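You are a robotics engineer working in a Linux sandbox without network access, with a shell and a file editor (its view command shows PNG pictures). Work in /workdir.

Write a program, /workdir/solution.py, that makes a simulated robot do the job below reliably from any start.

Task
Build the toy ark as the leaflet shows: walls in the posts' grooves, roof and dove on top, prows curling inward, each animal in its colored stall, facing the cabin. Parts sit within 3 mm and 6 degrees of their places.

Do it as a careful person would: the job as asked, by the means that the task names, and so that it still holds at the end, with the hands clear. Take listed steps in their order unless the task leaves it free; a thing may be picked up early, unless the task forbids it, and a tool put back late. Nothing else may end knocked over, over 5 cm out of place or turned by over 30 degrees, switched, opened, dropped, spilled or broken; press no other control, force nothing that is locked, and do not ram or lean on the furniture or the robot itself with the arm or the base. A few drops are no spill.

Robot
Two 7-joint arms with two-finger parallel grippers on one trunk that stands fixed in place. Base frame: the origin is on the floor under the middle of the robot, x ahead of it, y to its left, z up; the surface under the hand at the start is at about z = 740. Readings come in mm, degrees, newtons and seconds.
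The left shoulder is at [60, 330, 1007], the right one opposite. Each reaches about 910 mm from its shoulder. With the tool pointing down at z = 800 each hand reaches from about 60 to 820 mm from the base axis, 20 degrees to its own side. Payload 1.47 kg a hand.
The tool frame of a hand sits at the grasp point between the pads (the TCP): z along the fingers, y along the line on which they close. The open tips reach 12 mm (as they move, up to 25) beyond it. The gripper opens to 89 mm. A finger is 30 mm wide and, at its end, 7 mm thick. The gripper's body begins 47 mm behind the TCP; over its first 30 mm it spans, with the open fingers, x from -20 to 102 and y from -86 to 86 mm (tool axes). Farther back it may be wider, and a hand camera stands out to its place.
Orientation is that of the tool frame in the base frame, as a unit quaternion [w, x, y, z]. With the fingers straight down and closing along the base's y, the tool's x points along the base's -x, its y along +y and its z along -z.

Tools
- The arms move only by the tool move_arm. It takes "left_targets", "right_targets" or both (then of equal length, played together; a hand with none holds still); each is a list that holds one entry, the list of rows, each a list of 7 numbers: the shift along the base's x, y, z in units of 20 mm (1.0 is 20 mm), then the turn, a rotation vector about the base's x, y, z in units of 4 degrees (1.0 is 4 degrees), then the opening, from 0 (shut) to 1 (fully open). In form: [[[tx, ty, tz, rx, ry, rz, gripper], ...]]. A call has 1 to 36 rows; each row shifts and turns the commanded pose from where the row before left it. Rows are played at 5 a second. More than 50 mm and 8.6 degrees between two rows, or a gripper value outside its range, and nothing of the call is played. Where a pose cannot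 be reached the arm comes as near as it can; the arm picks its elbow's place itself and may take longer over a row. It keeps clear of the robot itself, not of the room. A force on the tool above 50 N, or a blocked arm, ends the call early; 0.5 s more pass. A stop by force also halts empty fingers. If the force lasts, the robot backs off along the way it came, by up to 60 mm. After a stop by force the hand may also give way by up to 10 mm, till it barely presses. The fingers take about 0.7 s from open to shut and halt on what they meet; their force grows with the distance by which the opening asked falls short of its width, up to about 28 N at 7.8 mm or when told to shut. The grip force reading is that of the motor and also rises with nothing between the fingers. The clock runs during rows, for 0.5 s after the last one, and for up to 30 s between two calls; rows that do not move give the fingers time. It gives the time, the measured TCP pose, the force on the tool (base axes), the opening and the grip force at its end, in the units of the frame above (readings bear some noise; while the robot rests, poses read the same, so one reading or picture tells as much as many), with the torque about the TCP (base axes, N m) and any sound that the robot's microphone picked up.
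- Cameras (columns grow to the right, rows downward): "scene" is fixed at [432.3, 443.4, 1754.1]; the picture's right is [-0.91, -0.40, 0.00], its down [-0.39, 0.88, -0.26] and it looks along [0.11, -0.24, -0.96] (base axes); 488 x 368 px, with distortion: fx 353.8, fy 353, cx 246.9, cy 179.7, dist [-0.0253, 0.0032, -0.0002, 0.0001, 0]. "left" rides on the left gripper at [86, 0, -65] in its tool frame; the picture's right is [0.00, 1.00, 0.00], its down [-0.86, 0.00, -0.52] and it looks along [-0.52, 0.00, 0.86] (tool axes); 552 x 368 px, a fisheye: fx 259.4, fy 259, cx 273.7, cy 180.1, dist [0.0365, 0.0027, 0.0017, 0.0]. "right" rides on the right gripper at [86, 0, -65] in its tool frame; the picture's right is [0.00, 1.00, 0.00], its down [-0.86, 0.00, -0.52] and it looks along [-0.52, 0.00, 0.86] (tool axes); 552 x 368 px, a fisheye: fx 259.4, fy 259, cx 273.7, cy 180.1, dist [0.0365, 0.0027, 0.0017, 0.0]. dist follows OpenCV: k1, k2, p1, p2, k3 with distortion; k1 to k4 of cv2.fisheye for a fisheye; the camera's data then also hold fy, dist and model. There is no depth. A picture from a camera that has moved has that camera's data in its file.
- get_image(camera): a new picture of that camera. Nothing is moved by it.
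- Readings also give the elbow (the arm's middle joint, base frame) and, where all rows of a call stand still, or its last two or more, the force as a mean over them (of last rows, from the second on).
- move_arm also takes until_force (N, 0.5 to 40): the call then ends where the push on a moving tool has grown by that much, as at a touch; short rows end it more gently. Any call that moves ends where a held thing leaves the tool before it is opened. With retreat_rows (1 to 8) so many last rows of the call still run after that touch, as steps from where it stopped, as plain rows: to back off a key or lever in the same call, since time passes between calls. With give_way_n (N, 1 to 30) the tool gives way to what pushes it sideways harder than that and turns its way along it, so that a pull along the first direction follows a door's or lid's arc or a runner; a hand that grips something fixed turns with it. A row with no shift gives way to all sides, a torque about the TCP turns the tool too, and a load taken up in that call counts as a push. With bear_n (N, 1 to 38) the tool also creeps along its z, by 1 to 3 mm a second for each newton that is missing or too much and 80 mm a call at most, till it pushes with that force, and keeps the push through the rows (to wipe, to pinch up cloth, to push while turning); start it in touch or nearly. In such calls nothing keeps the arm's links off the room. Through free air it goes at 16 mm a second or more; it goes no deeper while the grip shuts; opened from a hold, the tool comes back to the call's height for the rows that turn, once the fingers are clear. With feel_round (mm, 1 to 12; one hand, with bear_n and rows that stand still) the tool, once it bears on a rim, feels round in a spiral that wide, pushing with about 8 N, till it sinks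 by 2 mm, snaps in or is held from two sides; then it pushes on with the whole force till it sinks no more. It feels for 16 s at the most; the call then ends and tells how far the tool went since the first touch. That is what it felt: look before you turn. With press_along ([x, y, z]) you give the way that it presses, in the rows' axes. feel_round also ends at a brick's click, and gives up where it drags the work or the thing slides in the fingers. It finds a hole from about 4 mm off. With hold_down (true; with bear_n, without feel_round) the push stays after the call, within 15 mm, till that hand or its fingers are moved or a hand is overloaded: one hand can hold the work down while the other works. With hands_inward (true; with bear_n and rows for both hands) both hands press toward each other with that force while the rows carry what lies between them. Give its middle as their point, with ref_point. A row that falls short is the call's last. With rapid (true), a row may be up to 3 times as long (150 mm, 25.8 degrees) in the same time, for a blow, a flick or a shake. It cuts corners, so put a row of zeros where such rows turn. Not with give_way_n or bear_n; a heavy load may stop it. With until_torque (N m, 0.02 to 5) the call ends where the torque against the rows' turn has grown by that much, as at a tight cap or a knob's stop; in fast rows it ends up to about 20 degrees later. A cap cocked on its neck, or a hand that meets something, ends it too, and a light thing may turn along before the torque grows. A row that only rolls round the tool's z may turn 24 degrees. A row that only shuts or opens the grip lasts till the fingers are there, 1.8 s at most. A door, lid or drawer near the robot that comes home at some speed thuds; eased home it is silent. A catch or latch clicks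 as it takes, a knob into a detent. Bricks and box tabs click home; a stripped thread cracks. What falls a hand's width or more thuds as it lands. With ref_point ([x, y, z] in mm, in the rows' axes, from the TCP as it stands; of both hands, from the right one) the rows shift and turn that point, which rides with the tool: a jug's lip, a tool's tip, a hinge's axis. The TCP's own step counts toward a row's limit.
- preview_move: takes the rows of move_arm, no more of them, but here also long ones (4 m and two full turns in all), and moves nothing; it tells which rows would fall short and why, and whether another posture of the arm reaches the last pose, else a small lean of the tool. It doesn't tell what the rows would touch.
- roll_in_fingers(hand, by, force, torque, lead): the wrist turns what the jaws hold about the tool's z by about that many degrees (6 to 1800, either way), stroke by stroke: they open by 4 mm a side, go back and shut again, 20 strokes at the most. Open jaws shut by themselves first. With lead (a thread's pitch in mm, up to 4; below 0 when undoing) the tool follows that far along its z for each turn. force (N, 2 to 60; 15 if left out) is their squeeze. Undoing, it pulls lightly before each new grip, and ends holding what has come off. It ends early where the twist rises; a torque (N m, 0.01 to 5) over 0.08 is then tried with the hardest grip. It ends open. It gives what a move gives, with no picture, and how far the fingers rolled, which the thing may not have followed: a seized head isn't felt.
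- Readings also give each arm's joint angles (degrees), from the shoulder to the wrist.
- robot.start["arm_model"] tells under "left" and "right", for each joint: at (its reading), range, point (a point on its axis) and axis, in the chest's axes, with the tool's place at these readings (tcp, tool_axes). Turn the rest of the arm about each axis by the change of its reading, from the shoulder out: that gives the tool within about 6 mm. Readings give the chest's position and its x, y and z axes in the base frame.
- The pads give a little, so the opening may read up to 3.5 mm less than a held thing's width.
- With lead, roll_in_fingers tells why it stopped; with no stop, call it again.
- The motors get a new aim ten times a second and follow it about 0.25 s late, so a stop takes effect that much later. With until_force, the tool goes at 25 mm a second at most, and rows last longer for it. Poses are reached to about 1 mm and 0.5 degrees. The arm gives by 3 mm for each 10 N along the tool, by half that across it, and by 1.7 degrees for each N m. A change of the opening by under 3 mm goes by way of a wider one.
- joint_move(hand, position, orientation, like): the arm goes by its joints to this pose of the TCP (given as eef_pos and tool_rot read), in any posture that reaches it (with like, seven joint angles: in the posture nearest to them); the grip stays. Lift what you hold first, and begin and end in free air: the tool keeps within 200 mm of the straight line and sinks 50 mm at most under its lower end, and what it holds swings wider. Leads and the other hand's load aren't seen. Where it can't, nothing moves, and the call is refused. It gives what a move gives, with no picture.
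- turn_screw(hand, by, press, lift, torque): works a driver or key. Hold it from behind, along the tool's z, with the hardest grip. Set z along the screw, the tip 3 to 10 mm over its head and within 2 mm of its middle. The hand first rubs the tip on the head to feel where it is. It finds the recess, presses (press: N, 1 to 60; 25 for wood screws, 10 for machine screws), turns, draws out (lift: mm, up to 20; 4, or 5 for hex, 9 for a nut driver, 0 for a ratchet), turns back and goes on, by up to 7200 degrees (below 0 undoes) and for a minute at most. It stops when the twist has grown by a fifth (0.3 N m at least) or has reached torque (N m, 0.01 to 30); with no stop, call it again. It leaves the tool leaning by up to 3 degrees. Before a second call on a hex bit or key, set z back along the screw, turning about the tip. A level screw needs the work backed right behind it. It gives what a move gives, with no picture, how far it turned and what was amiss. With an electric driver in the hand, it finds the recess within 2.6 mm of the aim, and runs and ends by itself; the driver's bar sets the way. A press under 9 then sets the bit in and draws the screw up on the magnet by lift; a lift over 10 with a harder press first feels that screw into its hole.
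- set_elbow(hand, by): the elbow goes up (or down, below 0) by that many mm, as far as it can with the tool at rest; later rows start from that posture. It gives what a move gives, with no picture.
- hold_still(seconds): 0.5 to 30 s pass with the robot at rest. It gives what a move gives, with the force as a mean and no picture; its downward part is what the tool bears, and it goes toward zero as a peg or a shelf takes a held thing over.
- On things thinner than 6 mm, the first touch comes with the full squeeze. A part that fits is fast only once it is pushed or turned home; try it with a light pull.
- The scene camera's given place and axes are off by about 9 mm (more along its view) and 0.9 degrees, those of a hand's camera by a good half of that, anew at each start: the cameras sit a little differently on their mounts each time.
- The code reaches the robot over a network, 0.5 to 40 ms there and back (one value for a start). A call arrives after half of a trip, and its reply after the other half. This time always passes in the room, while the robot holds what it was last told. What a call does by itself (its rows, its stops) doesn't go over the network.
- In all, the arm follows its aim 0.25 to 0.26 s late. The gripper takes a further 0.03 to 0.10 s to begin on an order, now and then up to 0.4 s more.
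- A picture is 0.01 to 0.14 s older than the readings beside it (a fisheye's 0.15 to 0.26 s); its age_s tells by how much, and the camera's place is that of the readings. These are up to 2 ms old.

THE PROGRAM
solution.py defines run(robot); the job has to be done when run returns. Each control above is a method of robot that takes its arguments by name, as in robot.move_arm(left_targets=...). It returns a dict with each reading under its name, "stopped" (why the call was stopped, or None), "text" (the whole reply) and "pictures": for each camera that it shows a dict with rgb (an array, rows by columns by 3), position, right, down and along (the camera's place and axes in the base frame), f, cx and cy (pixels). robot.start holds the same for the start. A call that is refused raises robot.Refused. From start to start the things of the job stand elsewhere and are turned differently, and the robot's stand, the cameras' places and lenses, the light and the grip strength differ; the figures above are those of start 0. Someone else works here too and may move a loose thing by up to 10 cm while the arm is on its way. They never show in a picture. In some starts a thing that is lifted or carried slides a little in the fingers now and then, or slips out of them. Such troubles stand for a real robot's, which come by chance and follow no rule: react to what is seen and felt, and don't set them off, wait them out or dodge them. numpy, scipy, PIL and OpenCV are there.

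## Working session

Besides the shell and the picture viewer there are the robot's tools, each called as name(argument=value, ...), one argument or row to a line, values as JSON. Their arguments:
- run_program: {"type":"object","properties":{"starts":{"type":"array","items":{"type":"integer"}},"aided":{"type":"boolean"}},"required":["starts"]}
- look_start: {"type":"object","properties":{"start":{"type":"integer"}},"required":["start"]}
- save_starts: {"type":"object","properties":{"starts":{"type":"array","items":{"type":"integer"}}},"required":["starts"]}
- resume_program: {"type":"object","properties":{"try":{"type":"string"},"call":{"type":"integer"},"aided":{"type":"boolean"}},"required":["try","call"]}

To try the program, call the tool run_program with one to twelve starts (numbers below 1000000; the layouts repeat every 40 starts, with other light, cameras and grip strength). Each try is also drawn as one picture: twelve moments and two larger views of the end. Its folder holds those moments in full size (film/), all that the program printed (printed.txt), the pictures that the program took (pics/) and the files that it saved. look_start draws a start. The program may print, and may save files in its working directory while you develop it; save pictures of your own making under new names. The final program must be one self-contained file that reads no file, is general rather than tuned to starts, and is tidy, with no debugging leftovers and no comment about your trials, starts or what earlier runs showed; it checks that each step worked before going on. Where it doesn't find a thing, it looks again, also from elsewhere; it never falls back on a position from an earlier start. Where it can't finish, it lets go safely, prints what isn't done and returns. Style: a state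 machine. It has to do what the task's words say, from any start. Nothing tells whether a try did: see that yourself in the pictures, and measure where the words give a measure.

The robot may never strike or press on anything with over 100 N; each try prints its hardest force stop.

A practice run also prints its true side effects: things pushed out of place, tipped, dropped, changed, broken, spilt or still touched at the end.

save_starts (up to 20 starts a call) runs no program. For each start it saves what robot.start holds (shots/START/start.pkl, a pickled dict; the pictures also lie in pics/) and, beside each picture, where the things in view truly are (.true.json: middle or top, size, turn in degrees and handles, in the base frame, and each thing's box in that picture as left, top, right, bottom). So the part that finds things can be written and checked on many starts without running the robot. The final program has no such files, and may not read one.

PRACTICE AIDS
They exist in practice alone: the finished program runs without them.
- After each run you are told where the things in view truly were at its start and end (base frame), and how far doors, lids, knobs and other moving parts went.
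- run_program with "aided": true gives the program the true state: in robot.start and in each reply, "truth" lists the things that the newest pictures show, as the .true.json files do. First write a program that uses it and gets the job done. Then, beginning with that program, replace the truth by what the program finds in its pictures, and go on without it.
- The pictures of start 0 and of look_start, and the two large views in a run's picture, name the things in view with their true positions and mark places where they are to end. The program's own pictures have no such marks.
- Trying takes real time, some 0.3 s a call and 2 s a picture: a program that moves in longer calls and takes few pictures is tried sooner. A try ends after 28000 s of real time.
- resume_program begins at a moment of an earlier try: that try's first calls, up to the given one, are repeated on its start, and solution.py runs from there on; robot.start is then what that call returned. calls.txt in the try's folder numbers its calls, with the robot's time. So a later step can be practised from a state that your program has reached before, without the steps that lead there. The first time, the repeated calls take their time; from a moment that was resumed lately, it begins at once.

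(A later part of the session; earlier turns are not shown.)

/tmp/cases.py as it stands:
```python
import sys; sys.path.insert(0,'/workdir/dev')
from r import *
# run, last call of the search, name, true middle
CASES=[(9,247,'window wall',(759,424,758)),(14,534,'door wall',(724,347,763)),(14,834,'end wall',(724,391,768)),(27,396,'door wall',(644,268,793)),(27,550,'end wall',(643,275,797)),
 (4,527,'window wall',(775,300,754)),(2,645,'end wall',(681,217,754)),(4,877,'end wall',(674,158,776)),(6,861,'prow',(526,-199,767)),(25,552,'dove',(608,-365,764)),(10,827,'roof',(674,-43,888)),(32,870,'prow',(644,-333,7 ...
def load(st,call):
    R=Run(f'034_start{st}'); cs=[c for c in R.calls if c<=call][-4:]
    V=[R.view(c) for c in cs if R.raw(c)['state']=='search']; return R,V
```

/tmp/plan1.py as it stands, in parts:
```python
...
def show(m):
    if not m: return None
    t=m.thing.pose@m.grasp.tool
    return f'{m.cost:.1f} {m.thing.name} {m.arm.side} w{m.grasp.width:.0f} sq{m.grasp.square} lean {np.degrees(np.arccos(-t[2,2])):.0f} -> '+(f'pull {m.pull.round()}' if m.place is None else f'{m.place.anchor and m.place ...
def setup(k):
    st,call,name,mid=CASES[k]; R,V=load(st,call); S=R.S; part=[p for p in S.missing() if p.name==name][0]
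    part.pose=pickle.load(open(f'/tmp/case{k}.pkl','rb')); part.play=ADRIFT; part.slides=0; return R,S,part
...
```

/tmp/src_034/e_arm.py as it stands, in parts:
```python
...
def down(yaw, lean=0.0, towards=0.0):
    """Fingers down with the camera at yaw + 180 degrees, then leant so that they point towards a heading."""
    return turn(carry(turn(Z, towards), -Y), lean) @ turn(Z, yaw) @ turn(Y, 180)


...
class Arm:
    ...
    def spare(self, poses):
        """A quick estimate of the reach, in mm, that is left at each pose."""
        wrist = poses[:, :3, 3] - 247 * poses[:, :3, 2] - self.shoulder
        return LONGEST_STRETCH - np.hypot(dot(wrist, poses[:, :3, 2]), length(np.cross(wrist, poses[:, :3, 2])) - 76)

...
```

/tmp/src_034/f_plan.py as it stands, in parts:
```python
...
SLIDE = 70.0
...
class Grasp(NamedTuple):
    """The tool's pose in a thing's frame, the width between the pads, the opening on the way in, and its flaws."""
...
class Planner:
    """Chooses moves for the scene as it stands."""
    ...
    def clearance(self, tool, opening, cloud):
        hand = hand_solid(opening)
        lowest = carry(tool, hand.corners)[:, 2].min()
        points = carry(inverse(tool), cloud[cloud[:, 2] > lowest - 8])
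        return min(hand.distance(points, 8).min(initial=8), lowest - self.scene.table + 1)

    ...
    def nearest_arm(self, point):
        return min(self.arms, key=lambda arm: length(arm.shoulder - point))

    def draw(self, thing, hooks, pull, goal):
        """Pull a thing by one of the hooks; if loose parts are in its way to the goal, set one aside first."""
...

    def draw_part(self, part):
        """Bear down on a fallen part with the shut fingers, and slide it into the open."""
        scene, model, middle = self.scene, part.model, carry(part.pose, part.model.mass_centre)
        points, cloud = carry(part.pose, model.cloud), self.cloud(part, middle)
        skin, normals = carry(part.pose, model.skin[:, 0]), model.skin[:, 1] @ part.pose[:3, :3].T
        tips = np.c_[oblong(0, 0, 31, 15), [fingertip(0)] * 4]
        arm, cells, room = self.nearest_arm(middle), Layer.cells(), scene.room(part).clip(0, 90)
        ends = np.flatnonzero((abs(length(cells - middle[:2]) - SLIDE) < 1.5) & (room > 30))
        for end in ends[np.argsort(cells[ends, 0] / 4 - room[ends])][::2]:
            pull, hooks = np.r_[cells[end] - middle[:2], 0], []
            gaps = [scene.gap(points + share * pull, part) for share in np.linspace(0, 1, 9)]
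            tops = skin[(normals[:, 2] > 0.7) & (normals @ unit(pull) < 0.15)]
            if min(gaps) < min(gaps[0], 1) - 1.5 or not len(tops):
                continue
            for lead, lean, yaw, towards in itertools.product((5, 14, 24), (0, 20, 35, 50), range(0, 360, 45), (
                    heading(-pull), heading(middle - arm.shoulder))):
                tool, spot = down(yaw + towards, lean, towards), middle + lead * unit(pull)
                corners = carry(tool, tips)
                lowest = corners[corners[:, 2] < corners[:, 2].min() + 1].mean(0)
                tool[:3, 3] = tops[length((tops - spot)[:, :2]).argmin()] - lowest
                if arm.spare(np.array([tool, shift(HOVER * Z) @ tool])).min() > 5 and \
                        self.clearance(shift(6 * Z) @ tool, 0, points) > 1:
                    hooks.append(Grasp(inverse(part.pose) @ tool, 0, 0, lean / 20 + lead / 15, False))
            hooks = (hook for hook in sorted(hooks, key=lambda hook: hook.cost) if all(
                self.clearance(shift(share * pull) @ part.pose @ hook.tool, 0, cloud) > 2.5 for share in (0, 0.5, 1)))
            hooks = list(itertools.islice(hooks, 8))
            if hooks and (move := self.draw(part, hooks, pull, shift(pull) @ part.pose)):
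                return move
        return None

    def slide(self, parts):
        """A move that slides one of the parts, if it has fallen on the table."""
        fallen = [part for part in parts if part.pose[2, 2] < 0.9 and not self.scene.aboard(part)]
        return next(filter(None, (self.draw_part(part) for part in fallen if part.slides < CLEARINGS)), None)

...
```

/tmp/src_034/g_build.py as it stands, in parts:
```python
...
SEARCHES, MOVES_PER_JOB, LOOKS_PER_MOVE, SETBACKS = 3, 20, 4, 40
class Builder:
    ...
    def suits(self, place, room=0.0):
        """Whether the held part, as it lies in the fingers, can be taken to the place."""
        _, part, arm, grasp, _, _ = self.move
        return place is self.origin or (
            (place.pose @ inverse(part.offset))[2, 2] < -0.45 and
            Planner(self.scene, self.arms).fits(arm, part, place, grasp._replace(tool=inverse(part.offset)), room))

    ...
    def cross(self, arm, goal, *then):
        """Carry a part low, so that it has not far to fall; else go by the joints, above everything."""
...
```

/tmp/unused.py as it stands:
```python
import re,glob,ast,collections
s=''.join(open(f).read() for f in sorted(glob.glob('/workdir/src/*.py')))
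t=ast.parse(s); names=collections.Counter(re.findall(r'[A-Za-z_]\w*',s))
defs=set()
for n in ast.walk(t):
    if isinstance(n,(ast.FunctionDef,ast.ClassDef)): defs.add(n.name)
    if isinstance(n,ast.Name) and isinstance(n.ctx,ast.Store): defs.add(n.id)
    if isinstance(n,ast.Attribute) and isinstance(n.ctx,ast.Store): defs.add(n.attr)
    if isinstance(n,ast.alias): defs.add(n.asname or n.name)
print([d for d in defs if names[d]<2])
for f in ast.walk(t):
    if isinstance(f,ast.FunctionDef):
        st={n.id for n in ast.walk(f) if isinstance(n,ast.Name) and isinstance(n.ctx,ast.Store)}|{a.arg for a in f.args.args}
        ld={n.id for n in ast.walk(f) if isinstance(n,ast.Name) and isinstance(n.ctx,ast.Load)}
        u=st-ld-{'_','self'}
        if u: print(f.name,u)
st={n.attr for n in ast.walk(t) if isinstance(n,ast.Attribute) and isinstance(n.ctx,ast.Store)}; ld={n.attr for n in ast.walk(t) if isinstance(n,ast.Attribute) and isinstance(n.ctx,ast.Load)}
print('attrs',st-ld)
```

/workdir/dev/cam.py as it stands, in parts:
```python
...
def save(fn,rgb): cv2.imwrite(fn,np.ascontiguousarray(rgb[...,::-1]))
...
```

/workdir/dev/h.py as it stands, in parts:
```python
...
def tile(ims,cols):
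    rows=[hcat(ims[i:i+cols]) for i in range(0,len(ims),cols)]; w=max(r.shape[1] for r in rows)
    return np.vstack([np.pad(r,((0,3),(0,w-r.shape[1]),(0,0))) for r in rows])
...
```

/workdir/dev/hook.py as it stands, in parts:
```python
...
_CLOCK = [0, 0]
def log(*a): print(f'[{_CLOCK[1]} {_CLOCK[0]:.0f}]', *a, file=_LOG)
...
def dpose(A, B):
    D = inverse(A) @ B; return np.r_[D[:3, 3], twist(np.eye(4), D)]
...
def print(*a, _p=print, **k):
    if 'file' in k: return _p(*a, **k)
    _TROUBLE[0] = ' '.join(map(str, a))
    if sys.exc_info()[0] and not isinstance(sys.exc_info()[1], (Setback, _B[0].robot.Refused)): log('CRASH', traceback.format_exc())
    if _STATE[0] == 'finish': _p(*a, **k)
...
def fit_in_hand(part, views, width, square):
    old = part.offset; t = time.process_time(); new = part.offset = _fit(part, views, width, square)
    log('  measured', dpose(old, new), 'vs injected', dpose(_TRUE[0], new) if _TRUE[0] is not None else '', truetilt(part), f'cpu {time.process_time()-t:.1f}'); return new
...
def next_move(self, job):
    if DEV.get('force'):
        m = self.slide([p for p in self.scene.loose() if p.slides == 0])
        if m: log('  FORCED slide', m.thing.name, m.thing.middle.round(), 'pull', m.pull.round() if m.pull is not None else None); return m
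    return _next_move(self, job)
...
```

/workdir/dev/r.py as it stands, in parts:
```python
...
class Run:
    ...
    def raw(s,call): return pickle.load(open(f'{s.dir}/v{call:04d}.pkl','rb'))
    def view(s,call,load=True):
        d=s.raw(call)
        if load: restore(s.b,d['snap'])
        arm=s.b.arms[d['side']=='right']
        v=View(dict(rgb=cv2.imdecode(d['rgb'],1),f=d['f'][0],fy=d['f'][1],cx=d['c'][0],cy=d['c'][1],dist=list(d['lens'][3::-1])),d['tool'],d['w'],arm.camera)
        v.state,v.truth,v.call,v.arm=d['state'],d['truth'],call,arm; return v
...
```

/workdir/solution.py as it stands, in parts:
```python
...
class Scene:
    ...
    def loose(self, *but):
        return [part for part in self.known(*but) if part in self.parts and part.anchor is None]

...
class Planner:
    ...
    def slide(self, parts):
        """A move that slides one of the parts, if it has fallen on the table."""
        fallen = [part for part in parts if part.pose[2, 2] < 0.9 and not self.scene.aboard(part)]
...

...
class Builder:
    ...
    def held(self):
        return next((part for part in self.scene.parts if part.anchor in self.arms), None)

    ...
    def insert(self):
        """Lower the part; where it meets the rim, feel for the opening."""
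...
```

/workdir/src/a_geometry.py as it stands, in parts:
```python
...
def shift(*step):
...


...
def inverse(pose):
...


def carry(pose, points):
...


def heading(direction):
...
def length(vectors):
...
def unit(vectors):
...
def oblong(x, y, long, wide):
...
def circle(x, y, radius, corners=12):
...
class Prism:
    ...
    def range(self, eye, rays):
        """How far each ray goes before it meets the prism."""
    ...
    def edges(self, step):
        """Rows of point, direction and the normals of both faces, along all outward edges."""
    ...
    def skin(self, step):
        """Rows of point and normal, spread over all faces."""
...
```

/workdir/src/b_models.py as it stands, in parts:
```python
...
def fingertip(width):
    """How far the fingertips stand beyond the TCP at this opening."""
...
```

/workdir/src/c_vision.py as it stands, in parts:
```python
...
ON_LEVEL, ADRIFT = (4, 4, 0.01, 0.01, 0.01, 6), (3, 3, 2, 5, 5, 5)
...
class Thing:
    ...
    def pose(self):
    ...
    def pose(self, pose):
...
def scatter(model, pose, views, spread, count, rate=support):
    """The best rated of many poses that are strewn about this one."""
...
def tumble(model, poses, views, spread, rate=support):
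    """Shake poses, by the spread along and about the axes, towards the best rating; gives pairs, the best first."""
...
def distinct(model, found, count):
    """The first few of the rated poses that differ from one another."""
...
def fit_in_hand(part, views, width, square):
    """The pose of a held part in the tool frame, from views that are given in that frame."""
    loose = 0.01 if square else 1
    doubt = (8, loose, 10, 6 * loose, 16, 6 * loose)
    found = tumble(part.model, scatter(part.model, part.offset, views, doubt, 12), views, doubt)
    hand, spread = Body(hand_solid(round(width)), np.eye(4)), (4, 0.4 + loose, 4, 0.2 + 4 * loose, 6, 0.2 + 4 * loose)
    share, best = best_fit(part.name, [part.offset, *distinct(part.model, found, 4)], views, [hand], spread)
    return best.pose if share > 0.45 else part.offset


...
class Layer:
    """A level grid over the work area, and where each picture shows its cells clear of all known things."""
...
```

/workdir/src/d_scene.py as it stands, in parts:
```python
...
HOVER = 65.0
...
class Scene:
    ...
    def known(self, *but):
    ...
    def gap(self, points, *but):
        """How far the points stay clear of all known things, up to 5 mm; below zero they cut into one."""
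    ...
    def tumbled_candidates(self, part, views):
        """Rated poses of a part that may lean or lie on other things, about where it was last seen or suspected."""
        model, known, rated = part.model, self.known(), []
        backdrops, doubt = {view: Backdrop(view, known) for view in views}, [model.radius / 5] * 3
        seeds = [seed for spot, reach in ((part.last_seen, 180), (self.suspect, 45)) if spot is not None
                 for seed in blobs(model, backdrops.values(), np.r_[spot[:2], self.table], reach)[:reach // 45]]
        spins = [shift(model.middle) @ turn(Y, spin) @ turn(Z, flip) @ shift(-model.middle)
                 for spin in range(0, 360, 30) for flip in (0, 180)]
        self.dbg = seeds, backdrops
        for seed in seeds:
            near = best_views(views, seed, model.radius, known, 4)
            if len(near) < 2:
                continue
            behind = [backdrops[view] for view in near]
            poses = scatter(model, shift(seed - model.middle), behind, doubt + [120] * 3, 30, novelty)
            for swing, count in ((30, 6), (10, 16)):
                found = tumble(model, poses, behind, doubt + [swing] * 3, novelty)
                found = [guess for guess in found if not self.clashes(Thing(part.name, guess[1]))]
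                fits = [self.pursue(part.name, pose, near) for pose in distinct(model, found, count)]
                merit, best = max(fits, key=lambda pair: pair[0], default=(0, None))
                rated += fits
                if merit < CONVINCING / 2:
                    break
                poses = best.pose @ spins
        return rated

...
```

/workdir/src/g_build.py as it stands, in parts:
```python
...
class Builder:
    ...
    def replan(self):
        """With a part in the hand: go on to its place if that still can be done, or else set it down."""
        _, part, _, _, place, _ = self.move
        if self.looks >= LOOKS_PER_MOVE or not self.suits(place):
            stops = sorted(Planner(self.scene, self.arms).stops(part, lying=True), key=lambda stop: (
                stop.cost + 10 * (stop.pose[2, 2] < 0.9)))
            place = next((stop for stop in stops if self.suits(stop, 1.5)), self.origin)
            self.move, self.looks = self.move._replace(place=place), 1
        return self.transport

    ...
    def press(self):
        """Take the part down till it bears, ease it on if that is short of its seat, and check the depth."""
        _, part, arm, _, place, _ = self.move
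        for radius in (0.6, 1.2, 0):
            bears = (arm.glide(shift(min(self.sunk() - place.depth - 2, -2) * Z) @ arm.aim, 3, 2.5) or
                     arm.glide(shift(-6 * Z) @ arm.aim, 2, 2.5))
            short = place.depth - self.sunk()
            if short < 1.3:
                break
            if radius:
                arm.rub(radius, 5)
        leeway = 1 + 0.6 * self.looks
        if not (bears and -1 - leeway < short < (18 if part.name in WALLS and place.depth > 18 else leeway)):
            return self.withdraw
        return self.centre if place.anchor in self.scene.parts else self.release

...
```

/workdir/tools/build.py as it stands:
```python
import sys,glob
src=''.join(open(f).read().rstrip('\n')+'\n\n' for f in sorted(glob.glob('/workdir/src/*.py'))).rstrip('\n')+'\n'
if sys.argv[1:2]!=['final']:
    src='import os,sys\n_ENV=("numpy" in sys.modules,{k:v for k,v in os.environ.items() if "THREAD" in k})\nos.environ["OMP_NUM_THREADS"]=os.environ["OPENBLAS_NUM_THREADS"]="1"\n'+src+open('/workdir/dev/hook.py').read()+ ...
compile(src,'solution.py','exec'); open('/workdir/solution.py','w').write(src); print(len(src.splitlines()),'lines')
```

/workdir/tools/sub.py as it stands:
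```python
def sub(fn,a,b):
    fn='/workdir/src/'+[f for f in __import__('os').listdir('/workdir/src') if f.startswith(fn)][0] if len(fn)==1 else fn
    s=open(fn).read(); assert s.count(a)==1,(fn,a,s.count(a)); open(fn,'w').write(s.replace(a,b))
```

```bash
cd /workdir && sed -n '/_road = /,$p' dev/hook.py; awk -F'[][ ]' '$2>=780 && $2<=840' runs/034_start10/log.txt | cut -c1-190 | grep -v "^  *File\|Traceback" | head -50
```

```text
_road = Planner.low_road
def low_road(self, arm, part, goal, *then):
    t = time.process_time(); r = _road(self, arm, part, goal, *then)
    low = [carry(p @ part.offset, part.model.corners)[:, 2].min() - self.scene.table for p in r]
    log('  ROAD', _STATE[0], part.name, len(r), f'max {max(low):.0f} mean {np.mean(low):.0f}' if r else 'FALLBACK', f'cpu {time.process_time()-t:.1f}'); return r
Planner.low_road = low_road
_note2 = Arm.note
def note2(self, reply): _note2(self, reply); self.J = np.array(reply[self.side + '_joint angles'])
Arm.note = note2
_skim = Arm.skim
def skim(self, road, goal):
    t = _CLOCK[0]; _skim(self, road, goal); log('  SKIM', f'{_CLOCK[0]-t:.0f}s', 'err', dpose(self.aim, self.pose).round(1), 'J', self.J.round(), 'dJ', (self.J - self.posture(self.aim, 0)[0][0]).round())
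Arm.skim = skim
_transport2 = Builder.transport
def transport(self):
    m = self.move
    if m.thing not in _DONE and not m.place.cost and m.grasp.square:
        _DONE.add(m.thing)
        if _RNG.random() < DEV.get('slip', {}).get(m.thing.name, 0):
            a = m.arm; end = m.place.pose @ inverse(m.thing.offset); way = unit((end - a.aim)[:3, 3] * [1, 1, 0]); d = _RNG.choice([0, 0, 8, 25, 50])
            a.glide(a.within_reach(shift(min(d, 30) * Z) @ a.aim))
            a.glide(a.within_reach(shift(d * way) @ a.aim @ turn(X, _RNG.uniform(-5, 5)) @ turn(Y, _RNG.uniform(-8, 8))))
            v = (way * min(d, 10) / 20).tolist(); a.opening = a.width + 10
            a.play([[*v, 0, 0, 0, a.opening / FULL_OPENING]] * 2); a.aim = a.pose; a.grip(a.opening); a.grip(0)
            log('  INJECT slip at', m.thing.middle.round(), d); raise Setback('dev drop')
    return _transport2(self)
Builder.transport = transport
[782 1302]       glide True [-0.37  0.07 -1.99  0.17  0.37 -0.08] [ 0.1 -0.1  0.3]
[783 1305]       rub 1.0 [  0.25   0.12 -14.98   0.43   0.26  -0.1 ] [-0.4 -0.5  3. ]
[784 1306]       glide False [  0.26   0.05 -15.16   0.47   0.25  -0.1 ] [1.1 0.3 3.3]
[785 1307]       glide True [  1.02  -0.55 -16.75   0.21  -0.26  -0.09] [ 0.1 -0.3  2.1]
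[785 1307] state withdraw
[786 1308] state measure
[786 1308]   ROAD measure dove 0 FALLBACK cpu 0.1
[805 1333]   measured [-4.78  0.92  2.43  0.65  7.38  1.89] vs injected  TRUE [-0.2 -0.   0.8] yaw -1 tilt 46 mine tilt 47 cpu 0.4
[807 1337]   ROAD transport dove 0 FALLBACK cpu 0.1
[812 1345]   confirm align roof False 0.42 [-0.  0.  0.  0.  0.  0.] TRUE [-1.5  8.2  4.7] yaw 179 tilt 4
[812 1345] SETBACK in align align: the roof is not seen where it was
[812 1345] state recover
[814 1347] state search
[814 1347]   ROAD search dove 40 max 252 mean 237 cpu 0.1
[816 1356]   SKIM 9s err [ 2.5  3.1  0.1 -0.1 -0.2  0. ] J [ 30.  43.   2.  44.  -1.  93. 131.] dJ [-1.  0.  2.  0. -1. -0.  0.]
[818 1357]   ROAD search dove 16 max 255 mean 253 cpu 0.1
[819 1361]   SKIM 4s err [ 1.1 -1.7  2.3 -0.1  0.1 -0.2] J [ 30.  47.  11.  42. -17.  80.  38.] dJ [-5.  0. 11.  0. -9.  0.  3.]
[821 1362]   ROAD search dove 16 max 255 mean 252 cpu 0.1
[822 1366]   SKIM 4s err [-1.4 -1.2  1.7 -0.2  0.  -0.2] J [ 19.  46.  32.  43. -22.  96. -59.] dJ [-13.   3.  32.  -1. -22.   2.   8.]
[824 1367]   ROAD search dove 12 max 252 mean 252 cpu 0.0
[825 1370]   SKIM 3s err [-3.   0.4  1.1  0.1 -0.1 -0.4] J [  16.   47.   40.   43.  -28.   96. -127.] dJ [-16.   5.  40.  -2. -28.   3.  10.]
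[827 1371] search cpu 12 missing ['roof']
[827 1371] state search
[827 1371]   ROAD search dove 29 max 256 mean 251 cpu 0.0
[828 1388]   SKIM 18s err [ 3.1 -1.4  3.1 -0.2  0.1 -0.2] J [-31. -23.  17. 132.  12.  56.   0.] dJ [-20.  -0.  17.  -0.   9.   0.  -7.]
[830 1390]   ROAD search dove 7 max 263 mean 260 cpu 0.0
[831 1392]   SKIM 2s err [ 1.7  1.3  2.   0.1  0.  -0.4] J [-28.  -6.  22. 126.  12.  25.   6.] dJ [-22.   0.  22.  -1.   5.   0.  -3.]
[833 1393]   ROAD search dove 15 max 263 mean 257 cpu 0.0
[834 1396]   SKIM 4s err [ 0.2  2.6  1.1  0.3  0.1 -0.1] J [-29.  -0.  29. 105.   0.  75. 110.] dJ [-29.   1.  29.  -1.   0.   0.  -0.]
[836 1397]   ROAD search dove 27 max 252 mean 251 cpu 0.1
[837 1403]   SKIM 6s err [-0.1 -2.5  0.4  0.3 -0.2  0. ] J [-14.  10.  50.  97.  -8.  77. -32.] dJ [-46.   4.  50.  -0.  -8.   1.   6.]
[839 1404]   ROAD search dove 15 max 264 mean 256 cpu 0.0
[840 1408]   SKIM 4s err [ 0.6 -0.7  2.7 -0.2 -0.3 -0.1] J [-10.   3.  38. 115. -31.  35.  70.] dJ [-38.   1.  38.  -0.  -2.   0.   1.]
```

```bash
cd /workdir && cat > /tmp/e4.py <<'EOF'
exec(open('/workdir/tools/sub.py').read())
sub('f',open('/workdir/src/f_plan.py').read().split('    def draw_part')[1].split('    def slide')[0],'''(self, part):
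        """Slide a fallen part into the open with the shut fingers."""
        scene, middle = self.scene, carry(part.pose, part.model.mass_centre)
        points, cloud = carry(part.pose, part.model.cloud), self.cloud(part, middle)
        cells, room = Layer.cells(), scene.room(part).clip(0, 90)
        ends = np.flatnonzero((abs(length(cells - middle[:2]) - SLIDE) < 1.5) & (room > 30))
        for end in ends[np.argsort(cells[ends, 0] / 4 - room[ends])][::2]:
            pull = np.r_[cells[end] - middle[:2], 0]
            gaps = [scene.gap(points + share * pull, part) for share in np.linspace(0, 1, 9)]
            if min(gaps) < min(gaps[0], 1) - 1.5:
                continue
            hooks = (hook for hook in sorted(self.fingerholds(part, pull), key=lambda hook: hook.cost) if all(
                self.clearance(shift(share * pull) @ part.pose @ hook.tool, 0, cloud) > 2.5 for share in (0, 0.5, 1)))
            hooks = list(itertools.islice(hooks, 8))
            if hooks and (move := self.draw(part, hooks, pull, shift(pull) @ part.pose)):
                return move
        return None

''')
sub('f','''    def draw_part(self''','''    def fingerholds(self, part, pull):
        """Hooks on top of a fallen part and behind it; the two kinds take turns at being the cheaper."""
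        model, middle, ahead = part.model, carry(part.pose, part.model.mass_centre), unit(pull)
        points, normals = carry(part.pose, model.cloud), model.skin[:, 1] @ part.pose[:3, :3].T
        tops = carry(part.pose, model.skin[(normals[:, 2] > 0.7) & (normals @ ahead < 0.15), 0])
        rear = points[np.argmin(points @ ahead + np.abs((points - middle) @ np.cross(Z, ahead)) ** 2 / 10)]
        rear = np.r_[rear[:2], max(rear[2] - 10, self.scene.table + 1.8)]
        arm, tips = self.nearest_arm(middle), np.c_[oblong(0, 0, 31, 15), [fingertip(0)] * 4]
        for behind, lead, lean, yaw, towards in itertools.product(
                (True, False)[:1 + len(tops)], (5, 14, 24), (0, 20, 35, 50), range(0, 360, 45),
                (heading(-pull), heading(middle - arm.shoulder))):
            tool = down(yaw + towards, lean, towards)
            corners = carry(tool, tips)
            cost = lean / 40 + lead / 30 + 2.2 * ((behind + part.slides + (part.play == ADRIFT)) % 2)
            if behind:
                deep = np.ptp(corners @ ahead)
                tool[:3, 3] = rear - (lead + deep / 2) * ahead - [*corners.mean(0)[:2], corners[:, 2].min()]
                cost += deep / 50
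            else:
                lowest = corners[corners[:, 2] < corners[:, 2].min() + 1].mean(0)
                tool[:3, 3] = tops[length((tops - middle - lead * ahead)[:, :2]).argmin()] - lowest
            if arm.spare(np.array([tool, shift(HOVER * Z) @ tool])).min() > 5 and \\
                    self.clearance(shift(2 * ahead if behind else 6 * Z) @ tool, 0, points) > 1:
                yield Grasp(inverse(part.pose) @ tool, 0, 0, cost, behind)

    def draw_part(self''')
sub('g','''        if self.looks >= LOOKS_PER_MOVE or not self.suits(place):
''','''        unseated = place.anchor in self.scene.parts and not place.anchor.job
        if unseated or self.looks >= LOOKS_PER_MOVE or not self.suits(place):
''')
sub('g','bears and -1 - leeway','bears and -3 - leeway')
EOF
python /tmp/e4.py; timeout 300 python /tmp/plan1.py 5 6; cat /tmp/sreg_a.txt
```

```text
CASE 5 window wall [774. 299. 755.] [-0.06  0.97  0.25]
    0.8 window wall left w0 sqTrue lean 0 -> pull [ 36. -59.   0.] 7s
CASE 6 end wall [678. 216. 754.] [-0.01  0.94  0.34]
    1.9 end wall left w0 sqTrue lean 20 -> pull [ 67. -16.   0.] 2s
034_10 197 s1 post *1.86@[500,310,750] e0 0.91@[708,28,804] e30  21s
034_10 513 s1 roof *1.51@[822,-409,765] e1  0s
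034_10 552 s1 roof *1.53@[810,-439,765] e1  1s
034_10 614 s1 dove *1.37@[505,-243,746] e0 0.87@[665,-130,808] e205  16s
```

```bash
cd /workdir && cat > /tmp/t10.py <<'EOF'
__name__='x'; exec(open('/tmp/plan1.py').read())
ims=[]
for k in (5,6,0):
  for sl in (0,1):
    R,S,part=setup(k); part.slides=sl; t=time.process_time(); m=Planner(S,R.b.arms).draw_part(part); print(k,sl,show(m),f'{time.process_time()-t:.1f}s')
    im=np.full((400,400,3),255,'u1'); c=part.middle
    def dots(P,col):
        for p in P: cv2.circle(im,(int(200-(p[1]-c[1])*1.4),int(200-(p[0]-c[0])*1.4)),1,col,-1)
    for t in S.known(part): dots(carry(t.pose,t.model.cloud),(170,170,170))
    dots(carry(part.pose,part.model.cloud),(0,0,255))
    if m and m.pull is not None:
        dots(carry(part.pose,part.model.edges[:,0])+m.pull,(0,200,0)); tip=carry(part.pose@m.grasp.tool,np.c_[oblong(0,0,31,15),[fingertip(0)]*4]); print('   tip z',tip[:,2]-S.table)
        dots(np.vstack([np.linspace(tip[i],tip[(i+1)%4],20) for i in range(4)]),(255,0,0))
    ims.append(im)
save('/workdir/view/a.png',tile(ims[::2]+ims[1::2],3))
EOF
python /tmp/t10.py
```

```text
5 0 0.8 window wall left w0 sqTrue lean 0 -> pull [ 36. -59.   0.] 0.6s
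   tip z [8.8 8.8 8.8 8.8]
5 1 0.7 window wall left w0 sqFalse lean 20 -> pull [ 36. -59.   0.] 0.5s
   tip z [17.79 28.4  28.4  17.79]
6 0 1.9 end wall left w0 sqTrue lean 20 -> pull [ 67. -16.   0.] 2.1s
   tip z [ 9.81 20.41 20.41  9.81]
6 1 0.2 end wall left w0 sqFalse lean 0 -> pull [ 67. -16.   0.] 1.6s
   tip z [16.84 16.84 16.84 16.84]
0 0 7.0 door wall left w6 sqTrue lean 0 -> full rack [675. 346. 746.] up [ 0. -0.  1.] 2.2s
0 1 7.0 door wall left w6 sqTrue lean 0 -> full rack [675. 346. 746.] up [ 0. -0.  1.] 2.1s
```

View /workdir/view/a.png

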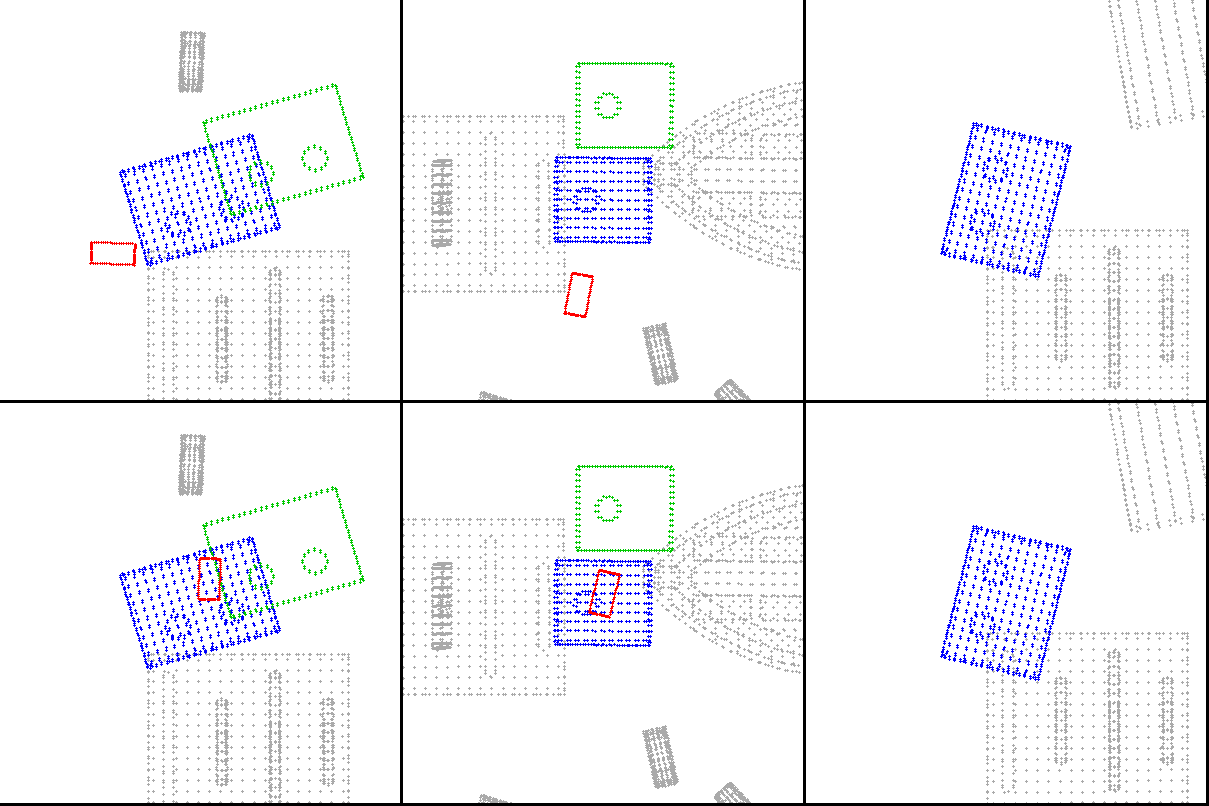

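```bash
cd /workdir && timeout 420 python /tmp/sreg2.py 0 1 034_start9 034_start6 034_start4 034_start36 > /tmp/sreg_b.txt 2>&1; cat /tmp/sreg_a.txt /tmp/sreg_b.txt | cut -c5-
```

```text
10 197 s1 post *1.86@[500,310,750] e0 0.91@[708,28,804] e30  21s
10 513 s1 roof *1.51@[822,-409,765] e1  0s
10 552 s1 roof *1.53@[810,-439,765] e1  1s
10 614 s1 dove *1.37@[505,-243,746] e0 0.87@[665,-130,808] e205  16s
10 724 s1 dove *1.41@[519,228,746] e1  17s
10 814 s1 roof *1.55T@[674,-43,888] e1 LOG [] 15s
10 842 s3 roof *1.55T@[674,-43,888] e1 LOG [] 20s
14 207 s1 post *1.70T@[638,377,763] e1 0.97@[731,148,804] e32  36s
14 256 s1 end wall   0s
14 379 s1 post *1.64@[513,49,750] e0 0.98@[651,123,804] e22  42s
14 475 s1 door wall   0s
14 514 s1 door wall *1.43T@[723,345,763] e1 0.93@[708,88,843] e270 LOG [] 15s
14 592 s3 door wall *1.41T@[723,345,764] e1 LOG [] 28s
14 738 s3 door wall *1.39T@[723,345,763] e1 LOG [] 29s
18 168 s1 giraffe *1.55@[567,66,747] e1  10s
18 198 s1 giraffe *1.60@[541,128,747] e1  12s
18 348 s1 lion *1.42@[433,-42,762] e-1  0s
18 458 s1 prow *1.59@[597,-308,747] e1 1.00@[636,-55,802] e246  22s
18 497 s1 prow *1.66T@[522,-295,747] e1 0.96@[648,-71,804] e250  24s
18 522 s1 dove *1.53@[465,-301,746] e1  9s
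2 154 s1 post *1.71@[573,376,750] e1  18s
2 194 s1 post *1.70T@[557,353,763] e1 0.90@[596,348,783] e45  27s
2 227 s1 post *1.59@[461,239,750] e0  39s
9 227 s1 window wall 1.24T@[759,423,757] e0  10s
9 305 s3 window wall *1.30T@[759,423,757] e0 LOG [] 22s
9 459 s3 window wall *1.17T@[758,424,756] e1 LOG [] 29s
6 118 s1 elephant *1.45@[495,-283,747] e-1  12s
6 247 s1 elephant *1.38@[481,-264,760] e-1  10s
6 282 s1 elephant   5s
6 342 s3 elephant   15s
6 505 s3 elephant   15s
6 760 s3 elephant   14s
4 282 s1 post *1.75@[514,264,750] e1 1.59T@[585,213,751] e1  36s
4 312 s1 post *1.63@[586,214,750] e1  25s
4 508 s1 window wall *1.37T@[774,300,755] e1 0.99@[689,18,843] e308 LOG [] 14s
4 585 s3 window wall *1.22T@[775,300,754] e1 LOG [] 25s
4 738 s3 window wall *1.29T@[774,299,755] e1 LOG [] 20s
4 935 s3 window wall *1.12T@[774,300,755] e1 LOG [] 23s
36 291 s1 post *1.77@[520,379,750] e1 1.21@[638,14,804] e20  38s
36 450 s1 end wall *1.53T@[714,258,791] e1 0.86@[615,0,824] e68  15s
36 555 s1 roof *1.60@[768,-274,765] e0  1s
36 616 s1 dove *1.54@[586,-47,746] e1 0.88@[651,-188,812] e170  15s
```

```bash
cd /workdir && pkill -f sreg2.py; python - <<'EOF'
exec(open('/workdir/tools/sub.py').read())
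sub('d','''        self.dbg = seeds, backdrops
''','')
sub('/workdir/dev/hook.py','''        m = self.slide([p for p in self.scene.loose() if p.slides == 0])''','''        for p in self.scene.loose():
            if p.slides == 0 and p.pose[2, 2] < .9 and not hasattr(p, 'forced'): p.play = ADRIFT
        m = self.slide([p for p in self.scene.loose() if p.slides == 0 and not hasattr(p, 'forced')])
        for p in self.scene.loose():
            if not m and p.pose[2, 2] < .9: p.forced = True''')
EOF
cat > /tmp/cfg6.py <<'EOF'
DEV['until']=lambda b,n: _CLOCK[0]>1500
_W=('door wall','window wall','end wall'); _A=('lion','sheep','giraffe','elephant')
_w=dict(only=('post',)+_W,slip={k:.75 for k in _W})
_a=dict(only=_A+('prow',),slip={'prow':.9,**{k:.5 for k in _A}},force=True)
_f=dict(_w,force=True)
DEV['starts']={2:_w,9:_w,14:_w,27:_w,4:_w,31:_w,17:_w,21:_f,38:_f,32:_a}
EOF
python tools/build.py "$(cat /tmp/cfg6.py)"; grep -n "tumble(\|scatter(" solution.py; python /tmp/unused.py; awk 'length>120' src/*.py
cat > /tmp/t11.py <<'EOF'
import sys; sys.path.insert(0,'/workdir/dev')
from r import *
import re
for run in ('034_start10','034_start18'):
  R=Run(run); L=open(R.dir+'/log.txt').read(); cs=[c for c in R.calls if R.raw(c)['state']=='measure']
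  logged=re.findall(r'measured (\[.*?\])',L)
  for i in range(0,len(cs),3):
    V=[]
    for c in cs[i:i+3]:
        v=R.view(c); part=R.b.held(); v.tool=inverse(part.anchor.pose)@v.tool; V.append(v)
    print(dpose(part.offset,fit_in_hand(part,V,part.anchor.width,R.b.move.grasp.square)),logged[i//3])
EOF
python /tmp/t11.py
```

```text
2405 lines
805:def scatter(model, pose, views, spread, count, rate=support):
811:def tumble(model, poses, views, spread, rate=support):
844:    found = tumble(part.model, scatter(part.model, part.offset, views, doubt, 12), views, doubt)
1190:            poses = scatter(model, shift(seed - model.middle), behind, doubt + [120] * 3, 30, novelty)
1192:                found = tumble(model, poses, behind, doubt + [swing] * 3, novelty)
[]
attrs set()
[ 0.68  0.05 -2.21 -0.07 -0.8  -0.03] [ 0.68  0.06 -2.13 -0.07 -0.78 -0.03]
[ 0.06 -1.82 -1.19 -1.04 -0.03  0.  ] [ 0.06 -1.82 -1.19 -1.04 -0.03  0.  ]
[ 0. -0. -0. -0.  0.  0.] [ -0.46   2.22 -36.51   1.92   0.1   -0.13]
[ 6.37 -0.33 -6.36 -0.01 -4.86  0.26] [ 6.36 -0.33 -6.33 -0.06 -4.85  0.22]
[-2.66 -1.5  -1.85 -0.82  5.2   0.48] [-2.66 -1.5  -1.85 -0.82  5.2   0.48]
[-3.2  -2.24 -1.19 -2.19  5.54  0.34] [-3.2  -2.24 -1.19 -2.19  5.54  0.34]
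[-6.22  0.57  0.11 -0.1  10.44 -0.08] [-6.37  0.45  0.14 -0.26 10.49 -0.37]
[-4.83  0.57  2.39  0.42  7.49  0.39] [-4.78  0.92  2.43  0.65  7.38  1.89]
[-1.3   1.26  0.49  0.85  0.87  0.72] [-1.3   1.26  0.49  0.85  0.87  0.72]
[ 2.61 -0.67  0.44  0.04 -3.36 -0.51] [ 2.44 -0.45  0.42  0.29 -3.25  0.04]
[-0.56  0.39  0.46 -0.35  0.56  0.98] [-0.56  0.39  0.46 -0.35  0.56  0.98]
[-0.08  0.07  0.94  0.32  0.7   0.09] [-0.08  0.07  0.94  0.32  0.7   0.09]
```

```bash
cd /workdir && grep -n -B8 -A8 -e "-36.51" runs/034_start10/log.txt | cut -c1-170
```

```text
107-[261 438]   ROAD measure post 0 FALLBACK cpu 0.0
108-[280 463]   measured [ 0.06 -1.82 -1.19 -1.04 -0.03  0.  ] vs injected  TRUE [-32.8 -22.9 -28.5] yaw 0 tilt 56 mine tilt 53 cpu 0.3
109-[282 467]   ROAD transport post 23 max 108 mean 88 cpu 0.1
110-[284 473]   SKIM 6s err [ 2.   0.1 -1.1 -0.   0.   0.1] J [  -4.    9.   -6.  136.   60.   66. -142.] dJ [ 6. -0. -6. -0.  1.  1. -0.]
111-[287 476]       glide True [ 0.04 -0.64 49.04  0.11 -0.17 -0.1 ] [0.1 0.9 0.4]
112-[287 476] state withdraw
113-[288 476] state measure
114-[288 476]   ROAD measure post 0 FALLBACK cpu 0.0
115:[307 501]   measured [ -0.46   2.22 -36.51   1.92   0.1   -0.13] vs injected  TRUE [-8.2 -5.6 -6.7] yaw 0 tilt 55 mine tilt 55 cpu 0.3
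116-[309 505]   ROAD transport post 23 max 95 mean 82 cpu 0.1
117-[311 511]   SKIM 6s err [-0.6 -0.2 -0.2 -0.  -0.  -0. ] J [  -2.    5.  -10.  135.   59.   71. -139.] dJ [  9.   0. -10.  -0.   1.   1.  -0.]
118-[315 515]       glide True [-0.89  1.42 12.28  0.03  0.04 -0.02] [ 0.4 -0.2  0.7]
119-[315 515]   seated at [-0.89  1.42 12.28  0.03  0.04 -0.02] F [ 0.4 -0.2  0.7]
120-[319 520]   confirm release post True 1.57 [-1.53  2.74 -0.   -0.   -0.   -0.62] TRUE [-0.5 -0.7 -0.5] yaw 1 tilt 0
121-[319 520] ===== right post [458.5 207.7 740.5] yaw -0.6 up [-0.  0.  1.] cost 1.2 lean 0 0 -> [ 640. -105.  780.]   up [-0.  0.  1.] tool [-0.  1. 73.]
122-[326 534]   confirm approach post True 1.86 [-0.28 -0.36 -0.    0.   -0.    0.64] TRUE [-0.2 -0.4 -0.5] yaw -0 tilt 0
123-[330 542]   picked w 19.7 of 20.0 dev [0.06 0.   0.56 0.   0.16 0.  ]
```

```bash
cd /workdir && sed -n 92,106p runs/034_start10/log.txt | cut -c1-170; python - <<'EOF'
exec(open('/workdir/tools/sub.py').read())
sub('c','''    doubt = (8, loose, 10, 6 * loose, 16, 6 * loose)
    found = tumble(part.model, scatter(part.model, part.offset, views, doubt, 12), views, doubt)
''','''    poses, doubt = [part.offset], np.array([8, loose, 10, 6 * loose, 16, 6 * loose])
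    for scope, count in ((doubt, 4), (doubt * (3, 1, 3, 1, 1, 1), 2)):
        found = tumble(part.model, scatter(part.model, part.offset, views, scope, 12), views, doubt)
        poses += distinct(part.model, found, count)
''')
sub('c','''[part.offset, *distinct(part.model, found, 4)], views, [hand]''','''poses, views, [hand]''')
EOF
sed -i "s/for run in .*/for run in sys.argv[1:]:/; s/    print(dpose.*/    d=dpose(part.offset,new:=fit_in_hand(part,V,part.anchor.width,R.b.move.grasp.square)); o=np.array(logged[i\/\/3][1:-1].split(),float); print((run,part.name,d,o) if np.abs(d-o).max()>1 else '.',end=' ',flush=True)/" /tmp/t11.py
(python /tmp/t11.py 034_start10 034_start18 034_start2 034_start14 034_start36 > /tmp/d1.txt 2>&1 & python /tmp/t11.py 034_start4 034_start25 034_start23 034_start9  034_start32 > /tmp/d2.txt 2>&1; wait); cat /tmp/d1.txt /tmp/d2.txt | sed 's/array//g; s/ (/\n(/g' | tr -s ' ' | tr '\n' ' ' | sed "s/('034/\n/g"
```

```text
[238 401]       rub 0.6 [  0.07   0.43 -14.1    0.37  -0.35  -0.16] [-3.8  3.   5.5]
[239 402]       glide True [  0.12   0.54 -14.     0.14  -0.23  -0.27] [-0.3  0.9 -1.2]
[239 402]   seated at [ 0.12  0.54  0.    0.14 -0.23 -0.27] F [-0.3  0.9 -1.2]
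[243 407]   confirm release post True 1.69 [ 0.66 -0.35 -0.05 -0.48 -0.25 -0.07] TRUE [ 0.3 -0.1 -0.4] yaw -0 tilt 0
[243 407] ===== left post [475.8 274.4 750.5] yaw -16.8 up [ 0.56  0.83 -0.  ] cost 7.6 lean 36 54 -> [ 640. -105.  780.]   up [-0.  0.  1.] tool [26. -0. 50.]
[249 419]   confirm approach post True 1.85 [ -0.     0.13   0.24  -0.09  -0.09 -90.  ] TRUE [-0.3 -0.  -0.5] yaw 0 tilt 90
[249 419] ===== left post [476.  274.6 750.5] yaw 145.6 up [ 0.57  0.83 -0.  ] cost 14.6 lean 36 54 -> [460. 205. 740.] STOP  up [0. 0. 1.] tool [-0. 26. 50.]
[252 422]   confirm approach post True 1.84 [-0.01 -0.    0.    0.    0.01 -0.  ] TRUE [-0.3 -0.  -0.5] yaw 0 tilt 90
[256 430]   picked w 20.0 of 20.0 dev [ 0.71  0.    1.57 -0.    0.13  0.  ]
[256 430]   ROAD transport post 24 max 66 mean 62 cpu 0.1
[257 435]   SKIM 5s err [ 1.3 -1.   0.1 -0.  -0.2  0.2] J [ -28.   10.   19.  136.   58.   64. -141.] dJ [-18.   0.  19.   0.  -2.  -3.   2.]
[259 436]   slippage 0.0 TRUE [-0.1 -0.3 -0.3] yaw 0 tilt 0
[260 438]       glide True [ 0.9  -0.72 50.39  0.13 -0.07 -0.14] [ 0.2 -0.1  1.2]
[260 438] state withdraw
[261 438] state measure
. 
_start10', 'post', ([ -0.1 , 0.06, -50.9 , 1.27, 0.02, -0.15]), ([ 0.06, -1.82, -1.19, -1.04, -0.03, 0. ])) 
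_start10', 'post', ([ -0.59, 2.73, -48.97, 1.95, 0.14, -0.09]), ([ -0.46, 2.22, -36.51, 1.92, 0.1 , -0.13])) . . . . 
_start10', 'dove', ([-4.83, 0.57, 2.39, 0.42, 7.49, 0.39]), ([-4.78, 0.92, 2.43, 0.65, 7.38, 1.89])) . . . . . . . . . . . . . . . . . 
_start23', 'giraffe', ([ 2.04, -0.52, 0.8 , -0.31, -3.37, -0.95]), ([ 0.95, -0.16, 0.55, 0.2 , -1.57, -0.56])) . . . . . . . . . . . . . . 
```

```bash
cd /workdir && python tools/build.py "$(cat /tmp/cfg6.py)"; cp -r src /tmp/src_035
```

```text
2407 lines
```

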